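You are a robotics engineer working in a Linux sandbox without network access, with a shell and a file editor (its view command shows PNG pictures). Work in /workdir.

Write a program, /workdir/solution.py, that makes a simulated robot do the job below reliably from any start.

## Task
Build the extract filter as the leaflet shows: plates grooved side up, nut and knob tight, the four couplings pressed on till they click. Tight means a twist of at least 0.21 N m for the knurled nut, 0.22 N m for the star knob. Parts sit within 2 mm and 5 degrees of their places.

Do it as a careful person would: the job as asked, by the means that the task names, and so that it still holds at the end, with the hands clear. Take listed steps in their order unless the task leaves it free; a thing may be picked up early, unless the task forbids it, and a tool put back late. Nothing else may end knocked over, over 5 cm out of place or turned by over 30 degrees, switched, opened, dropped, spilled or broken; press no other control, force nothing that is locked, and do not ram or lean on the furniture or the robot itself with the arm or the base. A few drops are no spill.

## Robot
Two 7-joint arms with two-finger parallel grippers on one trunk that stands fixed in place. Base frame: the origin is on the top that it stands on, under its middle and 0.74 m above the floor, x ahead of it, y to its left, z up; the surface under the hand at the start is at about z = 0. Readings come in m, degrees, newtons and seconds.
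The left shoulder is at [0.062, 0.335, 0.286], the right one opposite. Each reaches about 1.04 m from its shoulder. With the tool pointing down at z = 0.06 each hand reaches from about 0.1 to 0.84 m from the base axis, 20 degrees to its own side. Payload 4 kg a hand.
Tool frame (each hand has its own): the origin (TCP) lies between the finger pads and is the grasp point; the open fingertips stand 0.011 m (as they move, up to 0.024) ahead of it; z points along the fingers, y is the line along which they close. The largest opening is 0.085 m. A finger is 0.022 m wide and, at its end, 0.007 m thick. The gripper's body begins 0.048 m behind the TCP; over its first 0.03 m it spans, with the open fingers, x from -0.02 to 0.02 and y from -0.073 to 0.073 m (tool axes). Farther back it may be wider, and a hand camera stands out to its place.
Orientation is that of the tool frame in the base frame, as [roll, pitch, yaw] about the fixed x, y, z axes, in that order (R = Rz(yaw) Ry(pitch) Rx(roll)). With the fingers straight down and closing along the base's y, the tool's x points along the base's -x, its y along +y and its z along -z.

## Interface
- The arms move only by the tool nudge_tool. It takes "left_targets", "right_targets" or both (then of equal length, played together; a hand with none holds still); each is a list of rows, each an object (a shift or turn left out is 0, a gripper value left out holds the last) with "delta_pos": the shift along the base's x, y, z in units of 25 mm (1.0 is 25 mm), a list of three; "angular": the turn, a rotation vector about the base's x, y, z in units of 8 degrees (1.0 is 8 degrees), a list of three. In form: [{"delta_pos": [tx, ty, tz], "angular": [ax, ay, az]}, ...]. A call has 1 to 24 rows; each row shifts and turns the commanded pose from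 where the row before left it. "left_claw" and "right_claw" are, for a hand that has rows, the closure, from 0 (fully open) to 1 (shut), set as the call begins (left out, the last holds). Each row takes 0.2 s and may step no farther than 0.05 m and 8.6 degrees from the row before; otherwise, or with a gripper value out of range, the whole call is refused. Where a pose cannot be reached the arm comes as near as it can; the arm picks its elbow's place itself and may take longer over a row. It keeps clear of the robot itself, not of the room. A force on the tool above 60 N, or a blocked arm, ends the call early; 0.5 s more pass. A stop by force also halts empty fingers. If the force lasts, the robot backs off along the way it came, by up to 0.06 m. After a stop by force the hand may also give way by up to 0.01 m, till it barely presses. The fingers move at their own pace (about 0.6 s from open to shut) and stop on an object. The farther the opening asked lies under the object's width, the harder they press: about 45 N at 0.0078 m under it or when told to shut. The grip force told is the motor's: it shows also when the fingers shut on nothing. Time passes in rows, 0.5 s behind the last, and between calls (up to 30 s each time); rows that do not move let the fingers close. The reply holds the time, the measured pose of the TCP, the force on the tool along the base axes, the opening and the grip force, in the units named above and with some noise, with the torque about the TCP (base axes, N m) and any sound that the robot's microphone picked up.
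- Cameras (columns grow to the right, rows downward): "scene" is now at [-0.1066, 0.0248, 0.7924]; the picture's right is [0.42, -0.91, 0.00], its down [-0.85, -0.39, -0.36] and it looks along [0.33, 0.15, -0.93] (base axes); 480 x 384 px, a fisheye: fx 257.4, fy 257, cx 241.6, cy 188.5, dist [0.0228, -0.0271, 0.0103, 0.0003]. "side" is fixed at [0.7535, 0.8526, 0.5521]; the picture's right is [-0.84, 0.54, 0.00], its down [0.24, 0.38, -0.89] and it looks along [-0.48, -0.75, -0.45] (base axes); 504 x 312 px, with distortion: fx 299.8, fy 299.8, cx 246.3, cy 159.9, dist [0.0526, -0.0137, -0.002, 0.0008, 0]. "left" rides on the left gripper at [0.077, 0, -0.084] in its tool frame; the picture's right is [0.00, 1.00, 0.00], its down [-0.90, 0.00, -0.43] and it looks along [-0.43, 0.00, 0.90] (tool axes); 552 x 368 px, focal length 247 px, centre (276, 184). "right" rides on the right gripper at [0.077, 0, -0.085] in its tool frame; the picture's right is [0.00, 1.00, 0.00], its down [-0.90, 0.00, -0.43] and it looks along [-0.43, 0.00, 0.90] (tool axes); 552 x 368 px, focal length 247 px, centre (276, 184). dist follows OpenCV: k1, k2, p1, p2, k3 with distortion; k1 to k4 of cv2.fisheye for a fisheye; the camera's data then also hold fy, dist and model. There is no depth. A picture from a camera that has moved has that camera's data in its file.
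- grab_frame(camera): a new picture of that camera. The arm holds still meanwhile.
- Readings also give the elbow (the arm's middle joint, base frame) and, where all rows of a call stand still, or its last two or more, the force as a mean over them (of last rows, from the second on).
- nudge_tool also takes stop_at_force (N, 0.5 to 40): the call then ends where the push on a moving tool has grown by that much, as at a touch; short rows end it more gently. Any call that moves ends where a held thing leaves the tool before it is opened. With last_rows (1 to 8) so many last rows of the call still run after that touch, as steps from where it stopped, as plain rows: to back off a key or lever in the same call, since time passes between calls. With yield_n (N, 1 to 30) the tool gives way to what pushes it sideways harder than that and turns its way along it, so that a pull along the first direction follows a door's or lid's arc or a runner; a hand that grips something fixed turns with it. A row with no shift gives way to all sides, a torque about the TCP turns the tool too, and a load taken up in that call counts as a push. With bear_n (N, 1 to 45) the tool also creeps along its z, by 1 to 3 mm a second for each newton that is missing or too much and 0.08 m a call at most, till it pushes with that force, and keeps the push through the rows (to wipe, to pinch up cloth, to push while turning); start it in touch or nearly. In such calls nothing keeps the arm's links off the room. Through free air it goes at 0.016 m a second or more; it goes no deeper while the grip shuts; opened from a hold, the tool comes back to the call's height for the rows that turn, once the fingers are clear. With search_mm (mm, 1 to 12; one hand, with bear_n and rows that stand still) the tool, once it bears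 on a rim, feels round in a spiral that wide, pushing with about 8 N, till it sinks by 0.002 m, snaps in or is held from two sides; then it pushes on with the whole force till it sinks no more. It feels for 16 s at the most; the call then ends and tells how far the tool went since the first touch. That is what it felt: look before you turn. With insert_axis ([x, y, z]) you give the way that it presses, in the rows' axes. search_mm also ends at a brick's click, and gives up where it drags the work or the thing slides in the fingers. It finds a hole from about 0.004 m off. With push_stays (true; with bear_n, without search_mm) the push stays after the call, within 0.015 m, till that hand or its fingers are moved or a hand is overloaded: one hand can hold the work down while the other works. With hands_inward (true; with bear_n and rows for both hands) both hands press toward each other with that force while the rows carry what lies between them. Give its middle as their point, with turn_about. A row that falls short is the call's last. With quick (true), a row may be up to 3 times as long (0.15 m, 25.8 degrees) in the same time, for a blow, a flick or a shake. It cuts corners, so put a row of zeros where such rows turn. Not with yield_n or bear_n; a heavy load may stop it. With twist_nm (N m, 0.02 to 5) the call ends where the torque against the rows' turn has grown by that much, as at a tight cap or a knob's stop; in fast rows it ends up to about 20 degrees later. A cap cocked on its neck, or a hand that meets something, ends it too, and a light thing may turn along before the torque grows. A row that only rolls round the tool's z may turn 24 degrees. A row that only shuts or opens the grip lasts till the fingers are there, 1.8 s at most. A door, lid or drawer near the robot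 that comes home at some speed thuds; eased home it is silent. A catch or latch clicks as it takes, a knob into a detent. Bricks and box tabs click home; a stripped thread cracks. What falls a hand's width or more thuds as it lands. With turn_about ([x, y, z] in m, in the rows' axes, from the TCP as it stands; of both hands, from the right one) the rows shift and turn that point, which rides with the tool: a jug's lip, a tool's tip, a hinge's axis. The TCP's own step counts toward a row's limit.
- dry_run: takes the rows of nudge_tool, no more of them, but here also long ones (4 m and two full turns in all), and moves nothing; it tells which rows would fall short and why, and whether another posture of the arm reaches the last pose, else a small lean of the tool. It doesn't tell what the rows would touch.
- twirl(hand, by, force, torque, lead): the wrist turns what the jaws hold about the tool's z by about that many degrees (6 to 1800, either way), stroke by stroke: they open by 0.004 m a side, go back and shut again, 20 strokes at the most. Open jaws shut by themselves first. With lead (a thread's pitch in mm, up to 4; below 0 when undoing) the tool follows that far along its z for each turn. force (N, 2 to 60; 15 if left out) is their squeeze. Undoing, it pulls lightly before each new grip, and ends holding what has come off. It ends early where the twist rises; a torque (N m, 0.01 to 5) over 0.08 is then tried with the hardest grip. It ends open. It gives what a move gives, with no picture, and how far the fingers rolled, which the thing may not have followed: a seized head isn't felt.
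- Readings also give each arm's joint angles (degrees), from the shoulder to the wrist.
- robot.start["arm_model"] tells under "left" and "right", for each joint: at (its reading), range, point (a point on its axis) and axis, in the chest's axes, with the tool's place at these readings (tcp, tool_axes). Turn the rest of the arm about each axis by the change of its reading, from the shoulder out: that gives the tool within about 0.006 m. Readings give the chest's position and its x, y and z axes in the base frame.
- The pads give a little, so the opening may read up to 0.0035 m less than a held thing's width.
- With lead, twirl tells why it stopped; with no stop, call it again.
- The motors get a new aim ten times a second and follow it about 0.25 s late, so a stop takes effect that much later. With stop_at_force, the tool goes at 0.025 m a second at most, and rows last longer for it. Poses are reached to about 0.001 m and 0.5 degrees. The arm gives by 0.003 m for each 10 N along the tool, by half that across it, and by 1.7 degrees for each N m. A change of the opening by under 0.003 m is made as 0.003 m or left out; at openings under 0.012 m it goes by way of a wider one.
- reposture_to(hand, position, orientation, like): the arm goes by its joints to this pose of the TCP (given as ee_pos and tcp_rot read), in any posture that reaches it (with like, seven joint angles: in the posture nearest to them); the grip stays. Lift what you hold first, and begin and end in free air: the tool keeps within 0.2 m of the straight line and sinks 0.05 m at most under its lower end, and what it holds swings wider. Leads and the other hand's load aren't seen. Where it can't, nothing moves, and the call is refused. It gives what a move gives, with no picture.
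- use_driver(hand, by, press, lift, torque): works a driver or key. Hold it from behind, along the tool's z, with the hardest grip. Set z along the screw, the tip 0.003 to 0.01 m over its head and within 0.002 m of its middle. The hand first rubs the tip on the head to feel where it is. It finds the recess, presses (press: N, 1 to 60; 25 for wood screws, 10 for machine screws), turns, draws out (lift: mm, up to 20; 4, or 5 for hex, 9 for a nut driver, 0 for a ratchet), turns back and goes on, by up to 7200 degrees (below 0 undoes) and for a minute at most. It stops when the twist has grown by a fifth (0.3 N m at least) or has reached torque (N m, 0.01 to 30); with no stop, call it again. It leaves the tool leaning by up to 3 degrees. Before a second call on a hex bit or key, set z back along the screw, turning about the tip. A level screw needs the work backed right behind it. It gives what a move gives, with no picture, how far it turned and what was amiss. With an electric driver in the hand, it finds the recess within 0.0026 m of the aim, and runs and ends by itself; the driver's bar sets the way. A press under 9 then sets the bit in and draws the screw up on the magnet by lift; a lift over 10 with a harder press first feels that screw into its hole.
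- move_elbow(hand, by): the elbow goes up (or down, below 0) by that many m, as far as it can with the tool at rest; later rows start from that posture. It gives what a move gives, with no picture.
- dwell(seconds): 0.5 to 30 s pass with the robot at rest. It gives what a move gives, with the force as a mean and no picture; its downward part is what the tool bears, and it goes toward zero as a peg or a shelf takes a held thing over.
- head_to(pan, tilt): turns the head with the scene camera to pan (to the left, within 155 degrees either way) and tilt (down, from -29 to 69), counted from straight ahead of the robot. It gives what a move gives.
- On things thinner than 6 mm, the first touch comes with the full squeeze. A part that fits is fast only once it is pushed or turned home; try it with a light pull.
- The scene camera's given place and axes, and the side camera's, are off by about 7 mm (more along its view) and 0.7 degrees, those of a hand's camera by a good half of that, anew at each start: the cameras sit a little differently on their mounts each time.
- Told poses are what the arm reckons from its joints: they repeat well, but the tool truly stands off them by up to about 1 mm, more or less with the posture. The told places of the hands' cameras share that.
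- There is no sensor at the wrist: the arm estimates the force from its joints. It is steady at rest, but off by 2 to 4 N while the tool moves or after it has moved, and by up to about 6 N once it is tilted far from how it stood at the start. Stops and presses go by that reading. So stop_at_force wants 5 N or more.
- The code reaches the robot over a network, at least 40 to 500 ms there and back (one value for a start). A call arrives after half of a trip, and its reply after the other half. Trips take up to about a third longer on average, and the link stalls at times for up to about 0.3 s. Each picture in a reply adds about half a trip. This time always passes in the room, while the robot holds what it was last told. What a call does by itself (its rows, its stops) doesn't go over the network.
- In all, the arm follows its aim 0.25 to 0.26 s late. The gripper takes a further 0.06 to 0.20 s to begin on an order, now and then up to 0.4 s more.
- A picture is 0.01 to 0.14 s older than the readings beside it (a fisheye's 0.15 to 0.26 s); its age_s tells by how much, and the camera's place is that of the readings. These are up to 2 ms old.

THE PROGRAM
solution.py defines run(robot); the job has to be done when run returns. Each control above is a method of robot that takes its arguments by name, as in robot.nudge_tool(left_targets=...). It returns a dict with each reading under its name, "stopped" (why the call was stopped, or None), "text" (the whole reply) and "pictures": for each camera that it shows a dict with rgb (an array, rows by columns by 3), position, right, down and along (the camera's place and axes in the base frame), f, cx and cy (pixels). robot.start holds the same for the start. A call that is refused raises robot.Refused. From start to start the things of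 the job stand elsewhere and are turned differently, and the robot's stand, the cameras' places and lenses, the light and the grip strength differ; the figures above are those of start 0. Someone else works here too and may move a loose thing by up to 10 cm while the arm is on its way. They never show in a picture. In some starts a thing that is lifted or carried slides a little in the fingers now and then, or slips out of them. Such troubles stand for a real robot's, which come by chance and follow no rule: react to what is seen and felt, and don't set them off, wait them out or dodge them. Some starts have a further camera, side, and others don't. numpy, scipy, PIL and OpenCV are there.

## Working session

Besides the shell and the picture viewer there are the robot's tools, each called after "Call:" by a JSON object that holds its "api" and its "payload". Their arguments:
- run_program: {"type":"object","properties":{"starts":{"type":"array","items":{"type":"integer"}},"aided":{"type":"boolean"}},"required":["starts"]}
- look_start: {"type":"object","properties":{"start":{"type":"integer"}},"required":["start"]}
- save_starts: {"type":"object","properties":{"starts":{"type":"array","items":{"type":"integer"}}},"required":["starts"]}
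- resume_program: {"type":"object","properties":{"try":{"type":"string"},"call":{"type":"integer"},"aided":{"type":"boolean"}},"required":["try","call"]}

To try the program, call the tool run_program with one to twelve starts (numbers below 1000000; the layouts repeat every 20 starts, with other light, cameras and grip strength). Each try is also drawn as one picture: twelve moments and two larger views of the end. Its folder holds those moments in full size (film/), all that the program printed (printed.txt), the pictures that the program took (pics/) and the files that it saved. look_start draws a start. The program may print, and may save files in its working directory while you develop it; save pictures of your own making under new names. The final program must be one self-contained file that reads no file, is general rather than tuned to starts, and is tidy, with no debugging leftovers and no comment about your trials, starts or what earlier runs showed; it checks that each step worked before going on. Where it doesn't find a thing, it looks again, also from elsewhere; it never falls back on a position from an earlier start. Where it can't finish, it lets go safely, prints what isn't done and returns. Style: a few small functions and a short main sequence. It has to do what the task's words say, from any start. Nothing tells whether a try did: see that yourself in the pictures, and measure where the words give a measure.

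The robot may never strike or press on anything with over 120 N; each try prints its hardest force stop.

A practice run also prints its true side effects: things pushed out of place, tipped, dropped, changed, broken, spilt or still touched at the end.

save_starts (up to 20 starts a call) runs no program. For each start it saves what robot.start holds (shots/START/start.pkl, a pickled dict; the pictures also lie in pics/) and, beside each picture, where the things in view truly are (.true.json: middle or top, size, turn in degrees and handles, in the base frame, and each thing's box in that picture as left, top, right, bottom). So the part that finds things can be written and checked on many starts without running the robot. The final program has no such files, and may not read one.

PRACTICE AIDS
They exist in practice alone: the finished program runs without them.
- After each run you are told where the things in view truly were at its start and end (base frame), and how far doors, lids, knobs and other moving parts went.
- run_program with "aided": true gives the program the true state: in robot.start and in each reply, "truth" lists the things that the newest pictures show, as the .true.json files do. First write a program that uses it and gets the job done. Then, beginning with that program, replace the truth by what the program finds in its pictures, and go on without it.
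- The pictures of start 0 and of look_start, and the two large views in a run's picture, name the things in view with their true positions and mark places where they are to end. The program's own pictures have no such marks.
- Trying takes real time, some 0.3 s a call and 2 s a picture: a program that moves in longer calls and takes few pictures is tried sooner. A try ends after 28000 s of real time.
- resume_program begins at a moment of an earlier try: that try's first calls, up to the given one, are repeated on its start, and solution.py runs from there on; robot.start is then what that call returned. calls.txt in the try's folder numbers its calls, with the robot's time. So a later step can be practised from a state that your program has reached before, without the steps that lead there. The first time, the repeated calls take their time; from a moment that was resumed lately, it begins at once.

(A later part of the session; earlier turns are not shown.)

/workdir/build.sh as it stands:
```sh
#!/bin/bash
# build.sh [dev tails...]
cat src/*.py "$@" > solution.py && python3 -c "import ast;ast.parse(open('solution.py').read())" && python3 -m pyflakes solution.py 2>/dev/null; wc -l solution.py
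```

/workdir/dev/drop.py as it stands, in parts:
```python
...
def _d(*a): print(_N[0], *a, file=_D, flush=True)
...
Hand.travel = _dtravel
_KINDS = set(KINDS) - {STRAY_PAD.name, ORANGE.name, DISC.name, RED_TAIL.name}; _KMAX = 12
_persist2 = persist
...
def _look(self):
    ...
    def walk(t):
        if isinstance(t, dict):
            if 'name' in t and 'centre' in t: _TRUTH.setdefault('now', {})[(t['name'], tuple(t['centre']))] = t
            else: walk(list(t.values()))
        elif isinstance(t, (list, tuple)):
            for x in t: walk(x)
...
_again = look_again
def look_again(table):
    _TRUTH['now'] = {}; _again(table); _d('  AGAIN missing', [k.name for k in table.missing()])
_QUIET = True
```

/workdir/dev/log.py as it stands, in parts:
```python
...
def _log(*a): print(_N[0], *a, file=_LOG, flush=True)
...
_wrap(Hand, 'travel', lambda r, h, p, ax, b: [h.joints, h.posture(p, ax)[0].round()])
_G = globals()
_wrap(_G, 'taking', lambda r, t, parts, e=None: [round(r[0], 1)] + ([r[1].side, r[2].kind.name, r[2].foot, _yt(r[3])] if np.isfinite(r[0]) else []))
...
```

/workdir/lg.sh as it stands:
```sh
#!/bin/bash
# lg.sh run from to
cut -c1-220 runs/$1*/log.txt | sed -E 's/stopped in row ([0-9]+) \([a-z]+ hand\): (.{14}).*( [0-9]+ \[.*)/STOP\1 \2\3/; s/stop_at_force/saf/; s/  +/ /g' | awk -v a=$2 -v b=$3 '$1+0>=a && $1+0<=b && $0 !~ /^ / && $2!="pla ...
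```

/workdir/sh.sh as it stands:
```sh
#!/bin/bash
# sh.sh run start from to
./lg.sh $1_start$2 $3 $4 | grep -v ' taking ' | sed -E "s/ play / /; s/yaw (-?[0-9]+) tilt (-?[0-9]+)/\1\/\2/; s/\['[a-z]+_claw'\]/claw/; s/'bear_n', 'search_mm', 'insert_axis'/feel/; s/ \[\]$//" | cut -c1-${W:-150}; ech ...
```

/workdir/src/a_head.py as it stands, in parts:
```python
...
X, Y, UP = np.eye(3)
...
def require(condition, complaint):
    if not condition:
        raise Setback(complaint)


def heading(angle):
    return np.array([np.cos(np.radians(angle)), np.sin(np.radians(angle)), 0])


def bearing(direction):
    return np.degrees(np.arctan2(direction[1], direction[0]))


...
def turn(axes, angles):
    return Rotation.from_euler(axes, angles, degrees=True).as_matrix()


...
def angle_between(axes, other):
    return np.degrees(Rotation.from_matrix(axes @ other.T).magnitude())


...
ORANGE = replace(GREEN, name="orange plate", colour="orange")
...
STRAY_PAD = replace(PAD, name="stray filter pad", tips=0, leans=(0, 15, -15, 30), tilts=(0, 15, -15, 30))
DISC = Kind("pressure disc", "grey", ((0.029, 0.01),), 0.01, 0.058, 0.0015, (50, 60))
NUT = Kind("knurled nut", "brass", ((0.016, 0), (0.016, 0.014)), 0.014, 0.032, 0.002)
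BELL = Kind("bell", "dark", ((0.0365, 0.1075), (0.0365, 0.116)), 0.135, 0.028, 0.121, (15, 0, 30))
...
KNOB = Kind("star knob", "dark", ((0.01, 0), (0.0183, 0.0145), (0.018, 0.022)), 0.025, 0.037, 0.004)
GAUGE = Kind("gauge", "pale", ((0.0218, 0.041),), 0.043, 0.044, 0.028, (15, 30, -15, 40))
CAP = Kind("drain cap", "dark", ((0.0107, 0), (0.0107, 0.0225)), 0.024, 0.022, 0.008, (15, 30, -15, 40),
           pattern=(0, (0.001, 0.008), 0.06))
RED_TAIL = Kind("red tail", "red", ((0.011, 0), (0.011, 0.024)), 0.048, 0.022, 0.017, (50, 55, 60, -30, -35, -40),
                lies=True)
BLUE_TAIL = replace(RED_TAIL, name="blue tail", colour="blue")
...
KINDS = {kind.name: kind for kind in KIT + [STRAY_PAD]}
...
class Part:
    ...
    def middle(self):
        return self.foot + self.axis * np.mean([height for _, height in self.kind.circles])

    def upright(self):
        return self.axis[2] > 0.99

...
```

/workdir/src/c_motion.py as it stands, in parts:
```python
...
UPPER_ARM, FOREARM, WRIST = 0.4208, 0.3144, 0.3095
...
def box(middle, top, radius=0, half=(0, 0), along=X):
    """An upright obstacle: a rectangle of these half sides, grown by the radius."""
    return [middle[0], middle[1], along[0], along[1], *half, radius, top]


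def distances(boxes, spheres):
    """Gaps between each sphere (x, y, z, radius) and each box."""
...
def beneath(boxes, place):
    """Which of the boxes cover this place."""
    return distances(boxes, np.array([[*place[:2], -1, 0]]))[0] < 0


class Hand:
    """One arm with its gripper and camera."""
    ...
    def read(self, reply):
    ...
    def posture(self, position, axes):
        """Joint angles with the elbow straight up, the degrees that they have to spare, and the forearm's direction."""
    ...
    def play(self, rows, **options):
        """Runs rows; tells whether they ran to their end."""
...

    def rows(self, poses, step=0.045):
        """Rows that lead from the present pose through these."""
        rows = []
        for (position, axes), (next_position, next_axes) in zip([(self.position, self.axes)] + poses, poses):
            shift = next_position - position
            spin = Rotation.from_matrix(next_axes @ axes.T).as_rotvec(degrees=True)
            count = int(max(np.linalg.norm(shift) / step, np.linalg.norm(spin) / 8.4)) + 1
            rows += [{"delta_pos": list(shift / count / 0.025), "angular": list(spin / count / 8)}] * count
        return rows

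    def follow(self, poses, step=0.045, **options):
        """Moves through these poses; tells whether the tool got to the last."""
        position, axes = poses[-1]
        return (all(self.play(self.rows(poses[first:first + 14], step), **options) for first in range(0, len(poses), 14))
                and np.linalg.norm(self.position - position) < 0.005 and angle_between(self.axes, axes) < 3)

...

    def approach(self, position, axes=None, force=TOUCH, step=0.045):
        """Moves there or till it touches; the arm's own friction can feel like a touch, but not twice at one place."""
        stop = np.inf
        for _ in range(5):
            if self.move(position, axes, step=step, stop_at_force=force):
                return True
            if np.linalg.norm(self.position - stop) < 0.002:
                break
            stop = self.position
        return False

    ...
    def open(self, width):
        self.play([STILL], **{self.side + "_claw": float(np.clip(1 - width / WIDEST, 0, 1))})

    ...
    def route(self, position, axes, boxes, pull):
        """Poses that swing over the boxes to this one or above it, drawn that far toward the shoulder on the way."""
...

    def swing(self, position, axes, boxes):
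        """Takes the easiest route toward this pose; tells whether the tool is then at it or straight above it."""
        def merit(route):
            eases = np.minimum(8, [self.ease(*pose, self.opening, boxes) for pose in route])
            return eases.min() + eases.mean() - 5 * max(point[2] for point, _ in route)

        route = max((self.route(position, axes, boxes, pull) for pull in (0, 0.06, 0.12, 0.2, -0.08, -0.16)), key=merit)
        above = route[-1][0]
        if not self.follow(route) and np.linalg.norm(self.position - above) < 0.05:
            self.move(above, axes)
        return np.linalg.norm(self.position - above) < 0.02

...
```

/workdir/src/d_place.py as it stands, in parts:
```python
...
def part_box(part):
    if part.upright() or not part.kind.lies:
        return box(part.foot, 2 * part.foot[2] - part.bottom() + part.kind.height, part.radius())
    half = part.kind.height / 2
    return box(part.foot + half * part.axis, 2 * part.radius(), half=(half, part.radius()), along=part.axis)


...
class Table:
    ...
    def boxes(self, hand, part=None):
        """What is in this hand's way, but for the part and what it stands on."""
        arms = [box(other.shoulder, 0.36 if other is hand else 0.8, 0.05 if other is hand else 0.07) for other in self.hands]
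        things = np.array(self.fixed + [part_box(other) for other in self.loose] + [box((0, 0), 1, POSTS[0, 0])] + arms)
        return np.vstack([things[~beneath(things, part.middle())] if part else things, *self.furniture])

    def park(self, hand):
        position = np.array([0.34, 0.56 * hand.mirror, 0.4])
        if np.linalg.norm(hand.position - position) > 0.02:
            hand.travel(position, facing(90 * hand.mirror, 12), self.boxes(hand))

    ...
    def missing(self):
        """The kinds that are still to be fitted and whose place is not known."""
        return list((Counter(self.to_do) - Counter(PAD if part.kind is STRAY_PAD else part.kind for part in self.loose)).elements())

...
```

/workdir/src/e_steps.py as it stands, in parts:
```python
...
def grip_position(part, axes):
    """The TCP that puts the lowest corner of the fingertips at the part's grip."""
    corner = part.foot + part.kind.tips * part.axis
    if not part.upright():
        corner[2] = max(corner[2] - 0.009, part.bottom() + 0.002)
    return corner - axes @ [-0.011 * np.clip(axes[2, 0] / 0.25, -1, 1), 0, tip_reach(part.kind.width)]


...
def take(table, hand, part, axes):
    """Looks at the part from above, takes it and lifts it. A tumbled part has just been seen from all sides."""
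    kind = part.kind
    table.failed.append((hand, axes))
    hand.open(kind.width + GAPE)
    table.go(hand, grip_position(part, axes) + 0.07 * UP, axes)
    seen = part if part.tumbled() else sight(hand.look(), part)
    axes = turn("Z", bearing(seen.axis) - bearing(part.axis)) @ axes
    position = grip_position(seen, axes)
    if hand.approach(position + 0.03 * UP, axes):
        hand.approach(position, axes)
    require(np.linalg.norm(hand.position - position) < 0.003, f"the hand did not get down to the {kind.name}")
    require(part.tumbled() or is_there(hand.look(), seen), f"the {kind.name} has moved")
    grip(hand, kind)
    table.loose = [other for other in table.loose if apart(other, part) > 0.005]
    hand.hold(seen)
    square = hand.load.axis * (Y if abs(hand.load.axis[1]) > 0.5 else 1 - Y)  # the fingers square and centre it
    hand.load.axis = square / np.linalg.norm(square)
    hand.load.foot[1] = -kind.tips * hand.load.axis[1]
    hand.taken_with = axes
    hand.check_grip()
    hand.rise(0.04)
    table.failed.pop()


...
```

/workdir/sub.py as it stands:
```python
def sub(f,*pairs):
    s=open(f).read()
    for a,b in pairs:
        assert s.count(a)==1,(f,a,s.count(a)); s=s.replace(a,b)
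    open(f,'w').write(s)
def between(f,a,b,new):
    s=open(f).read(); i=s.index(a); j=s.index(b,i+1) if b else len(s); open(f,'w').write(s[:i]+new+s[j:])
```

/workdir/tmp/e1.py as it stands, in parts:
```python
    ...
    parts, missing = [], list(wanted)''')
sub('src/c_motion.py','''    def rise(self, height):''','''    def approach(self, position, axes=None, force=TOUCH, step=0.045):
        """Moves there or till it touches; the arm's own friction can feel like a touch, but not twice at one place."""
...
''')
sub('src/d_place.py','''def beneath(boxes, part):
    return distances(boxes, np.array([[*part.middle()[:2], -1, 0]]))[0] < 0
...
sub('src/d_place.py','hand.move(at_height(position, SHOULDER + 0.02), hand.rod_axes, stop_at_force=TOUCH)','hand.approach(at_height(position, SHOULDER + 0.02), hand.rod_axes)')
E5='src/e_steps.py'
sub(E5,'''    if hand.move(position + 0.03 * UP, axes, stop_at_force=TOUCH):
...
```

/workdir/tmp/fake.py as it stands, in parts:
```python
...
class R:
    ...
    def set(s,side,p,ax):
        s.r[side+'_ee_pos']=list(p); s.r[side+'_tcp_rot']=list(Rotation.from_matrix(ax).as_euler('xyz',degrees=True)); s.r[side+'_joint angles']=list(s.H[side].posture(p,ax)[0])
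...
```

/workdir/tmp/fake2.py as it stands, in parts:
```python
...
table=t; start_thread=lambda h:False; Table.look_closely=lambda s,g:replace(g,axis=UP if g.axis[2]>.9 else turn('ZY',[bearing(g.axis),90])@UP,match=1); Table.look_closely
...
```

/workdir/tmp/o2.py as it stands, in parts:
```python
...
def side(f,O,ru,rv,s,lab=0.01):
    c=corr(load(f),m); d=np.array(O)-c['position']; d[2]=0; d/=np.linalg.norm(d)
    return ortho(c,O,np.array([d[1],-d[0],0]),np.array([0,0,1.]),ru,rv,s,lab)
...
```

```bash
cd /workdir; W=190 ./sh.sh 036 21 138 144; grep -a "^13[4-9] taking\|^14[0-4] taking\|take_stock" runs/036_start21/log.txt | tail -4| cut -c1-170; W=170 ./sh.sh 036 24 186 192;  W=170 ./sh.sh 036 25 166 177
```

```text
138 l 294.0 [ 0.2884 -0.0638 0.147 ] -119/0 F [1.6, -0.2, -0.3] op 0.0 44.2 2
139 l 295.4 [ 0.2886 -0.0639 0.1472] -119/0 F [1.7, -0.1, -0.3] op 0.0339 0.1 1 claw
140 l 300.2 [0.5315 0.1887 0.2661] -80/-16 F [0.3, 0.3, 1.0] op 0.0339 0.1 20
141 l 304.8 [0.5329 0.4494 0.0964] -50/49 F [1.0, -0.8, 0.2] op 0.0339 0.0 19
141 travel [-149.8 -83.9 -97.9 61.8 -31.6 94.3 -98.9] [ 6. 63. 0. 63. 32. 94. -145.]
142 fit sight red tail [0.5147 0.4716 0.011 ] shift mm [0.2 0. 0. ] match 1.00
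142 fit sight red tail [0.5148 0.4716 0.011 ] shift mm [-0. -0. 0.] match 1.00
143 l 307.8 [0.5405 0.4497 0.0766] -50/48 F [0.1, -0.1, 0.6] op 0.0339 0.1 STOP1 the arm was bl 1 ['saf']
144 l 309.5 [0.5408 0.4501 0.077 ] -50/48 F [-0.4, -0.1, -0.1] op 0.0339 0.1 STOP1 the arm was bl 1 ['saf']

20 take_stock rod [0.282  0.0064 0.    ] edge -0.569 leaflet [ 0.5461 -0.0194  0.9976  0.0698]
59 take_stock rod [0.282  0.0064 0.    ] edge -0.554 leaflet [ 0.55   -0.0197  0.9994  0.0349]
138 taking 7.7 left red tail [0.5145 0.4715 0.011 ] yaw -50 tilt 49
186 l 402.1 [0.2896 0.2344 0.085 ] -90/0 F [-1.3, 2.6, 27.9] op 0.0148 3.3 3
187 l 403.5 [0.2896 0.2345 0.0845] -90/0 F [-1.6, 3.2, 34.4] op 0.0148 3.8 3
188 l 404.8 [0.2896 0.2346 0.0834] -90/0 F [-2.0, 3.5, 40.2] op 0.0148 5.1 3
189 l 406.7 [0.2892 0.2355 0.0804] -89/0 F [-1.9, -1.8, 1.3] op 0.0148 0.0 STOP3 the force on t 3
190 l 407.8 [0.2898 0.2354 0.0805] -89/0 F [-1.1, -1.9, 1.1] op 0.0275 0.1 1 claw
191 l 409.0 [0.2893 0.2347 0.1605] -89/0 F [1.0, 0.0, -1.7] op 0.0275 0.2 2
192 r 410.1 [ 0.3406 -0.5589 0.3991] -90/12 F [-1.9, 1.9, -0.1] op 0.0344 0.1 1 claw

166 l 327.8 [0.2897 0.1352 0.0939] -90/0 F [0.1, 0.0, 1.7] op 0.0131 0.1 1 claw
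167 l 329.0 [0.2896 0.1347 0.0905] -89/0 F [-0.2, -0.3, 0.5] op 0.0131 0.0 3
168 l 330.1 [0.29 0.1343 0.0881] -90/0 F [1.4, 0.0, 0.3] op 0.0131 0.0 3
169 l 331.3 [0.29 0.1344 0.0861] -90/0 F [0.2, -0.6, 5.1] op 0.0131 0.0 3
170 l 332.5 [0.2902 0.1347 0.0857] -90/0 F [-1.0, -0.8, 12.2] op 0.0131 0.3 3
171 l 333.6 [0.29 0.1342 0.0852] -89/0 F [-0.3, 1.0, 19.0] op 0.0131 0.3 3
172 l 334.8 [0.2901 0.1342 0.0847] -89/0 F [-1.4, 1.2, 25.6] op 0.0136 1.8 3
173 l 335.9 [0.2899 0.1341 0.0835] -89/0 F [-1.9, 1.2, 29.2] op 0.0136 2.2 3
174 l 337.1 [0.29 0.1342 0.0834] -89/0 F [-3.2, 1.8, 37.7] op 0.014 2.2 3
175 l 338.3 [0.2896 0.1355 0.0794] -89/0 F [-2.9, 2.7, 38.7] op 0.014 4.3 snap 3
176 l 340.2 [0.2899 0.135 0.08 ] -89/0 F [0.4, -1.2, 0.3] op 0.0271 0.0 1 claw
177 l 341.1 [0.2891 0.1372 0.1473] -89/0 F [0.1, -0.3, -1.6] op 0.0271 0.0 2
```

```bash
cd /workdir; export OMP_NUM_THREADS=1; cat > tmp/st3.py <<'E'
exec(open('tmp/rp.py').read())
f=lambda s:np.array(s.split(),float); R=[]
def links(j,mirror):
    a=j*np.array([-mirror,1,mirror,1,mirror,1,mirror]); up=turn('ZY',a[:2]); fo=up@turn('ZY',a[2:4]); s=np.array([.06,.33*mirror,.286]); e=s+UPPER_ARM*up[:,2]; w=e+FOREARM*fo[:,2]
    return e,w,np.array([[*(s+t*(e-s)),.05] for t in np.linspace(.3,1,6)]+[[*(e+t*(w-e)),.047] for t in np.linspace(0,1,7)])
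for d in sorted(glob.glob('runs/%s_start*'%sys.argv[1])):
    log=open(d+'/log.txt').read(); m=re.findall(r'take_stock rod \[(.*?)\] edge (\S+) leaflet \[(.*?)\]',log)[-1]; L=f(m[2]); back=np.r_[L[2:],0]; foot=np.r_[L[:2],0]-back*.08; edge=float(m[1])
    B=[box(foot+back*(e+.16)/2,1.75*e+.025,half=((.16-e)/2+.003,.216),along=back) for e in np.linspace(0,.14,11)]+[box((0.3, edge - 0.5), 0.17, half=(1, 0.5)), box((0.3, edge - 0.53), 0.27, half=(1, 0.5))]
    for m in re.finditer(r'(\d+) (?:play|reposture) (\w) [^\n]*\n\d+ travel \[(.*?)\] \[(.*?)\]',log):
        k=1 if m[2]=='l' else -1; j,c=f(m[3]),f(m[4]); e,w,S=links(j,k); e0,_,S0=links(c,k)
        R.append((d[5:8]+':'+d[14:],int(m[1]),m[2],np.linalg.norm(e-e0),distances(B,S).min(),distances(B,S0).min(),e[2],j.round(),abs(j[0])>130 or j[1]<-60))
a=np.array([r[3:7] for r in R]); print(len(R),'elbow dev pct',np.percentile(a[:,0],[50,90,99,100]).round(2),'room',np.percentile(a[:,1],[0,.3,1,5]).round(3),'elbow z',np.percentile(a[:,3],[0,1,5]).round(2),'flipped',np.mean([r[8] for r in R]).round(3))
for r in sorted(R,key=lambda r:r[4])[:10]+sorted(R,key=lambda r:-r[3])[:8]: print(*r[:3],np.round(r[3:7],3),r[7])
E
python3 tmp/st3.py '03[156]'; grep -a "^2[01][0-9] travel" runs/035_start119/log.txt
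```

```text
2858 elbow dev pct [0.06 0.23 0.36 0.46] room [-0.01   0.014  0.04   0.093] elbow z [0.19 0.33 0.43] flipped 0.008
035:117 201 r [ 0.219 -0.01   0.053  0.343] [  21.   82.   61.   75.  -31.  107. -135.]
036:21 141 l [0.226 0.007 0.042 0.331] [-150.  -84.  -98.   62.  -32.   94.  -99.]
031:108 623 l [0.273 0.008 0.013 0.312] [  2.  86. -73.  79.  19.  66.  95.]
031:102 601 l [0.268 0.011 0.02  0.301] [  8.  88. -79.  70.  28.  79.  94.]
031:101 539 l [0.261 0.012 0.025 0.356] [  3.  80. -68.  80.  16.  63.  96.]
031:105 565 l [0.198 0.012 0.022 0.381] [ 12.  77. -58.  70.   7.  74. 109.]
031:103 607 l [0.157 0.013 0.019 0.49 ] [  1.  61. -39.  99.  -9.  65. 132.]
035:121 676 l [0.284 0.014 0.025 0.33 ] [  2.  84. -74.  81.  24.  64.  90.]
035:123 546 l [0.131 0.014 0.024 0.506] [  5.  58. -32.  99. -15.  66. 138.]
036:21 168 l [0.129 0.014 0.025 0.467] [ 15.  64. -34.  82. -22.  64. 126.]
035:121 486 r [0.462 0.322 0.252 0.399] [-102.  -74.  -55.  112.  -56.   99.  -13.]
036:20 80 l [0.458 0.204 0.334 0.409] [ -17.   73. -113.  130.   62.   95.    2.]
036:38 55 l [0.458 0.063 0.128 0.265] [ -10.   93. -117.   99.   42.   94.   58.]
031:109 436 l [0.445 0.223 0.275 0.392] [ -31.   75. -106.  130.   62.   79.   30.]
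031:111 104 r [0.439 0.116 0.097 0.253] [ 64.  94.  99. 111. -47.  78. -65.]
036:26 144 l [0.438 0.032 0.047 0.186] [ -31.  104. -100.  101.   48.   91.   76.]
031:110 53 l [0.438 0.102 0.13  0.298] [ -24.   88. -111.  100.   37.   91.   64.]
036:38 52 l [0.436 0.093 0.194 0.325] [  -8.   85. -122.   94.   35.   97.   54.]
209 travel [ 65.6  90.2  93.8 106.5 -44.5  69.2 -66.3] [  22.   48.   -0.  104.   45.   68. -155.]
```

```bash
cd /workdir; grep -al move_elbow runs/*/calls.txt | head; for f in $(grep -al move_elbow runs/*/calls.txt | head -2); do d=$(dirname $f); grep -c move_elbow $f; grep -a -B1 -A1 move_elbow $f | head -6; grep -a -B3 -A3 "move_elbow" $d/solution.py | cut -c1-200 | head -30; grep -a -i -B1 -A1 "elbow" $d/log.txt $d/printed.txt 2>/dev/null | cut -c1-250 | head -20; done
```

```text
runs/020_start0/calls.txt
2
4 8.7 s nudge_tool
5 9.5 s move_elbow
6 10.3 s nudge_tool
--
58 73.5 s nudge_tool
59 74.7 s move_elbow
    t=Table(robot)
    for h,yaw in ((t.hands[1],-20),(t.hands[0],-110)):
        ax=facing(yaw,50); p=np.array([.297,.107,.30]); t.go(h,p,ax)
        j=h.joints; h.read(robot.move_elbow(hand=h.side,by=0.3)); print(h.side,j,h.joints,h.reply['time_s'],h.position-p)
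        h.move(p,ax); h.move(p-.02*UP,ax)
        def e(): return tuple(np.round((h.position-p)[:2]*1000,1).tolist())
        def down(d,n,**k): h.play([{'delta_pos':[0,0,-d/n/.025]}]*n,**k); return e()
```

```bash
cd /workdir; export OMP_NUM_THREADS=1; grep -a "^left\|^right" runs/020_start0/printed.txt | head -2 | cut -c1-300; W=170 ./sh.sh 035 117 198 207; grep -a take_stock runs/035_start117/log.txt | tail -1; grep -a "^13[0-9] travel\|^14[0-9] travel" runs/036_start21/log.txt
```

```text
right [ 33.2  42.8  -8.7  65.9 -36.8  98.4 122.5] [ 33.3  42.7  -8.6  65.9 -36.8  98.3 122.4] 9.5 [ 0.0002 -0.0007 -0.0006]
left [  89.2   30.2   28.8   92.2   22.4   95.7 -134.3] [  82.4   29.    18.2   91.8   25.3   97.7 -139. ] 74.7 [ 0.0007  0.0002 -0.0004]
198 r 433.4 [ 0.238 -0.3232 0.1625] 75/28 F [-0.5, 1.8, 0.9] op 0.0576 38.3 foot [ 0.2297 -0.3324 0.156 ] 25
199 r 436.9 [ 0.3683 -0.3955 0.1371] 1/59 F [-0.9, 2.5, 0.6] op 0.0576 38.6 foot [ 0.3544 -0.3958 0.1353] 14
200 r 438.2 [ 0.3742 -0.4002 0.1298] 0/59 F [-0.2, 1.5, 2.6] op 0.0576 38.5 foot [ 0.3603 -0.4002 0.128 ] 3
201 r 442.4 [ 0.3738 -0.4004 0.0411] 0/59 F [0.9, 1.2, 3.2] op 0.0576 38.3 foot [ 0.3599 -0.4004 0.0393] 2 ['saf']
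201 travel [ 20.7 82.2 60.9 75. -30.6 107.4 -134.7] [ -7. 68. -0. 73. 6. 98. -176.]
202 r 444.4 [ 0.3738 -0.3998 0.0195] 0/60 F [-0.7, 1.4, 4.1] op 0.0576 38.8 foot [ 0.3599 -0.3998 0.0179] STOP1 the force on t 1 ['saf']
203 r 445.7 [ 0.3738 -0.3997 0.0194] 0/60 F [-0.2, 1.7, 2.9] op 0.0705 0.2 1 claw
204 r 446.8 [ 0.3744 -0.3999 0.0798] 0/60 F [1.3, 0.8, 1.8] op 0.0705 0.1 2
205 r 450.5 [ 0.3788 -0.4194 0.1173] -1/10 F [0.5, -0.4, 0.4] op 0.0705 0.0 15
206 r 452.0 [ 0.3598 -0.4003 0.1183] 0/0 F [0.9, -0.1, 1.4] op 0.0705 0.1 4
206 travel [ 40.9 38.7 80.7 128.8 -48.4 55.8 -110.2] [ -13. 18. -0. 127. -0. 35. -167.]

62 take_stock rod [ 0.2859 -0.0917  0.    ] edge -0.654 leaflet [ 0.565  -0.0803  0.9994 -0.0349]
141 travel [-149.8  -83.9  -97.9   61.8  -31.6   94.3  -98.9] [   6.   63.    0.   63.   32.   94. -145.]
```

```bash
cd /workdir; export OMP_NUM_THREADS=1; cat > tmp/e2.py <<'E'
import sys; sys.path.insert(0,'.')
from sub import *
C,D,E5='src/c_motion.py','src/d_place.py','src/e_steps.py'
between(C,'    def follow(self','    def approach(self','''    def is_at(self, position, axes):
        return np.linalg.norm(self.position - position) < 0.005 and angle_between(self.axes, axes) < 3

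    def move(self, position, axes=None, step=0.045, **options):
        """Moves straight to this pose; tells whether the tool got there."""
        pose = position, self.axes if axes is None else axes
        return self.play(self.rows([pose], step), **options) and self.is_at(*pose)

''')
sub(C,('def rows(self, poses, step=0.045):','def rows(self, poses, step=0.045):'),
('''        above = route[-1][0]
        if not self.follow(route) and np.linalg.norm(self.position - above) < 0.05:
''','''        for first in range(0, len(route), 14):
            if not self.play(self.rows(route[first:first + 14])):
                break
            self.raise_elbow()
        above = route[-1][0]
        if not self.is_at(above, axes) and np.linalg.norm(self.position - above) < 0.05:
'''),
('''    def swing(self''','''    def raise_elbow(self):
        """Brings the elbow back up if it has drifted down, where the forearm could sweep things away."""
        planned, present = np.cos(np.radians([self.posture(self.position, self.axes)[0][1], self.joints[1]]))
        if UPPER_ARM * (planned - present) > 0.04:
            with suppress(self.robot.Refused):
                self.read(self.robot.move_elbow(hand=self.side, by=float(UPPER_ARM * (planned - present))))

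    def swing(self'''))
between(D,'''        arms = [box(other.shoulder''','    def park(','''        things = self.fixed + [part_box(other) for other in self.loose]
        if part and things:
            things = list(itertools.compress(things, ~beneath(things, part.middle())))
        arms = [box(other.shoulder, 0.36 if other is hand else 0.8, 0.05 if other is hand else 0.07) for other in self.hands]
        return np.array(things + self.furniture + arms + [box((0, 0), 1, 0.06)])

''')
sub(E5,('''    position = grip_position(seen, axes)
    if hand.approach(position + 0.03 * UP, axes):
        hand.approach(position, axes)
    require(np.linalg.norm(hand.position - position) < 0.003, f"the hand did not get down to the {kind.name}")
''','''    for back in (0,) if seen.upright() else (0, 0.008):  # the arm will not go close to the robot's own posts
        position = grip_position(seen, axes) - back * heading(bearing(axes[:, 2]))
        if hand.approach(position + 0.03 * UP, axes):
            hand.approach(position, axes)
        if hand.is_at(position, axes):
            break
    require(np.linalg.norm(hand.position - position) < 0.003, f"the hand did not get down to the {kind.name}")
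'''))
sub('dev/log.py',("_G = globals()","""_re = Hand.raise_elbow
def _raise(h):
    j, t, p = h.joints, h.reply['time_s'], h.position; _re(h)
    if h.reply['time_s'] != t: _log('elbow', h.side[0], j.round(), h.joints.round(), h.posture(h.position, h.axes)[0].round(), '%.1fs' % (h.reply['time_s'] - t), ((h.position - p) * 1000).round(), h.reply['stopped'])
Hand.raise_elbow = _raise
_G = globals()"""))
sub('dev/drop.py',("_KINDS = set(KINDS) - {STRAY_PAD.name, ORANGE.name, DISC.name, RED_TAIL.name}","_KINDS = {k.name for k in (NUT, BELL, KNOB, GAUGE, CAP, BLUE_TAIL)}"),
("_d('  AGAIN missing', [k.name for k in table.missing()])","""_d('  AGAIN missing', [k.name for k in table.missing()], sorted({(k[0], tuple(np.round(k[1], 2).tolist()), t.get('tilt')) for k, t in _TRUTH['seen'].items() if any(m.name.split()[-1] in k[0] for m in table.missing()) and k[1][2] < .05})[:3])"""),
("    _TRUTH['now'] = {}; _again(table);","    _TRUTH['now'] = {}; _TRUTH['seen'] = {}; _again(table);"),
("_TRUTH.setdefault('now', {})[(t['name'], tuple(t['centre']))] = t","_TRUTH.setdefault('now', {})[(t['name'], tuple(t['centre']))] = _TRUTH.setdefault('seen', {})[(t['name'], tuple(t['centre']))] = t"))
E
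python3 tmp/e2.py; grep -n "follow" src/*.py dev/log.py dev/drop.py; ./build.sh dev/log.py; timeout 250 python3 tmp/fake.py 30 2>&1 | tail -3; timeout 300 python3 tmp/fake2.py 30 2>&1 | tail -14 | cut -c1-100 | head -5; cat dr.py
```

```text
1402 solution.py
30 ok 417 calls 0 log errors
star knob 66: lean 31 -> tilt 0 z 0.000
star knob 180: lean 140 -> tilt 80 z 0.000 lean 26 -> tilt 0 z -0.000
gauge 68: lean -83 -> tilt 43 z -0.007 lean 31 -> tilt 0 z -0.000
gauge 180: lean 140 -> tilt 80 z -0.005 lean -106 -> tilt 65 z -0.010 lean 26 -> tilt 0 z -0.000
drain cap 90: lean 50 -> tilt 0 z -0.000
import sys,re,glob,collections
R=collections.defaultdict(list)
for d in sorted(glob.glob('runs/%s_start*'%sys.argv[1])):
    cur=[]
    for l in open(d+'/drops.txt'):
        w=l.split()
        if w[1]=='STEP':
            name=' '.join(w[2:-3]); h=[re.findall(r'[-\d.]+',c.split('[')[1])[2] for c in cur if ' DROP ' in c]
            t=[re.search(r'MOVED (\w+ \w+) \((.*?)\) tilt (\S+).*=> (.*)',c) for c in cur if 'MOVED' in c]
            key=name.split()[-1]; t=[m for m in t if m and key in m[1] and (float(m[2].split(',')[2])<.034 or key=='bell')]
            R[name].append('%s:%s%s%s'%(d[-2:],'ok' if w[-3]=='ok' else 'FAIL',w[-1],'(t%s)'%t[0][3] if t else '')); cur=[]
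        else: cur.append(l)
for k,v in R.items(): print(k,'%d/%d'%(sum('ok' in x for x in v),len(v)),' '.join(x for x in v if 'FAIL' in x or int(re.search(r'ok(\d+)',x)[1])>125 or len(v)<9))
```

```bash
cd /workdir; ./build.sh dev/log.py dev/drop.py; cp -r src src_037
```

```text
1449 solution.py
```

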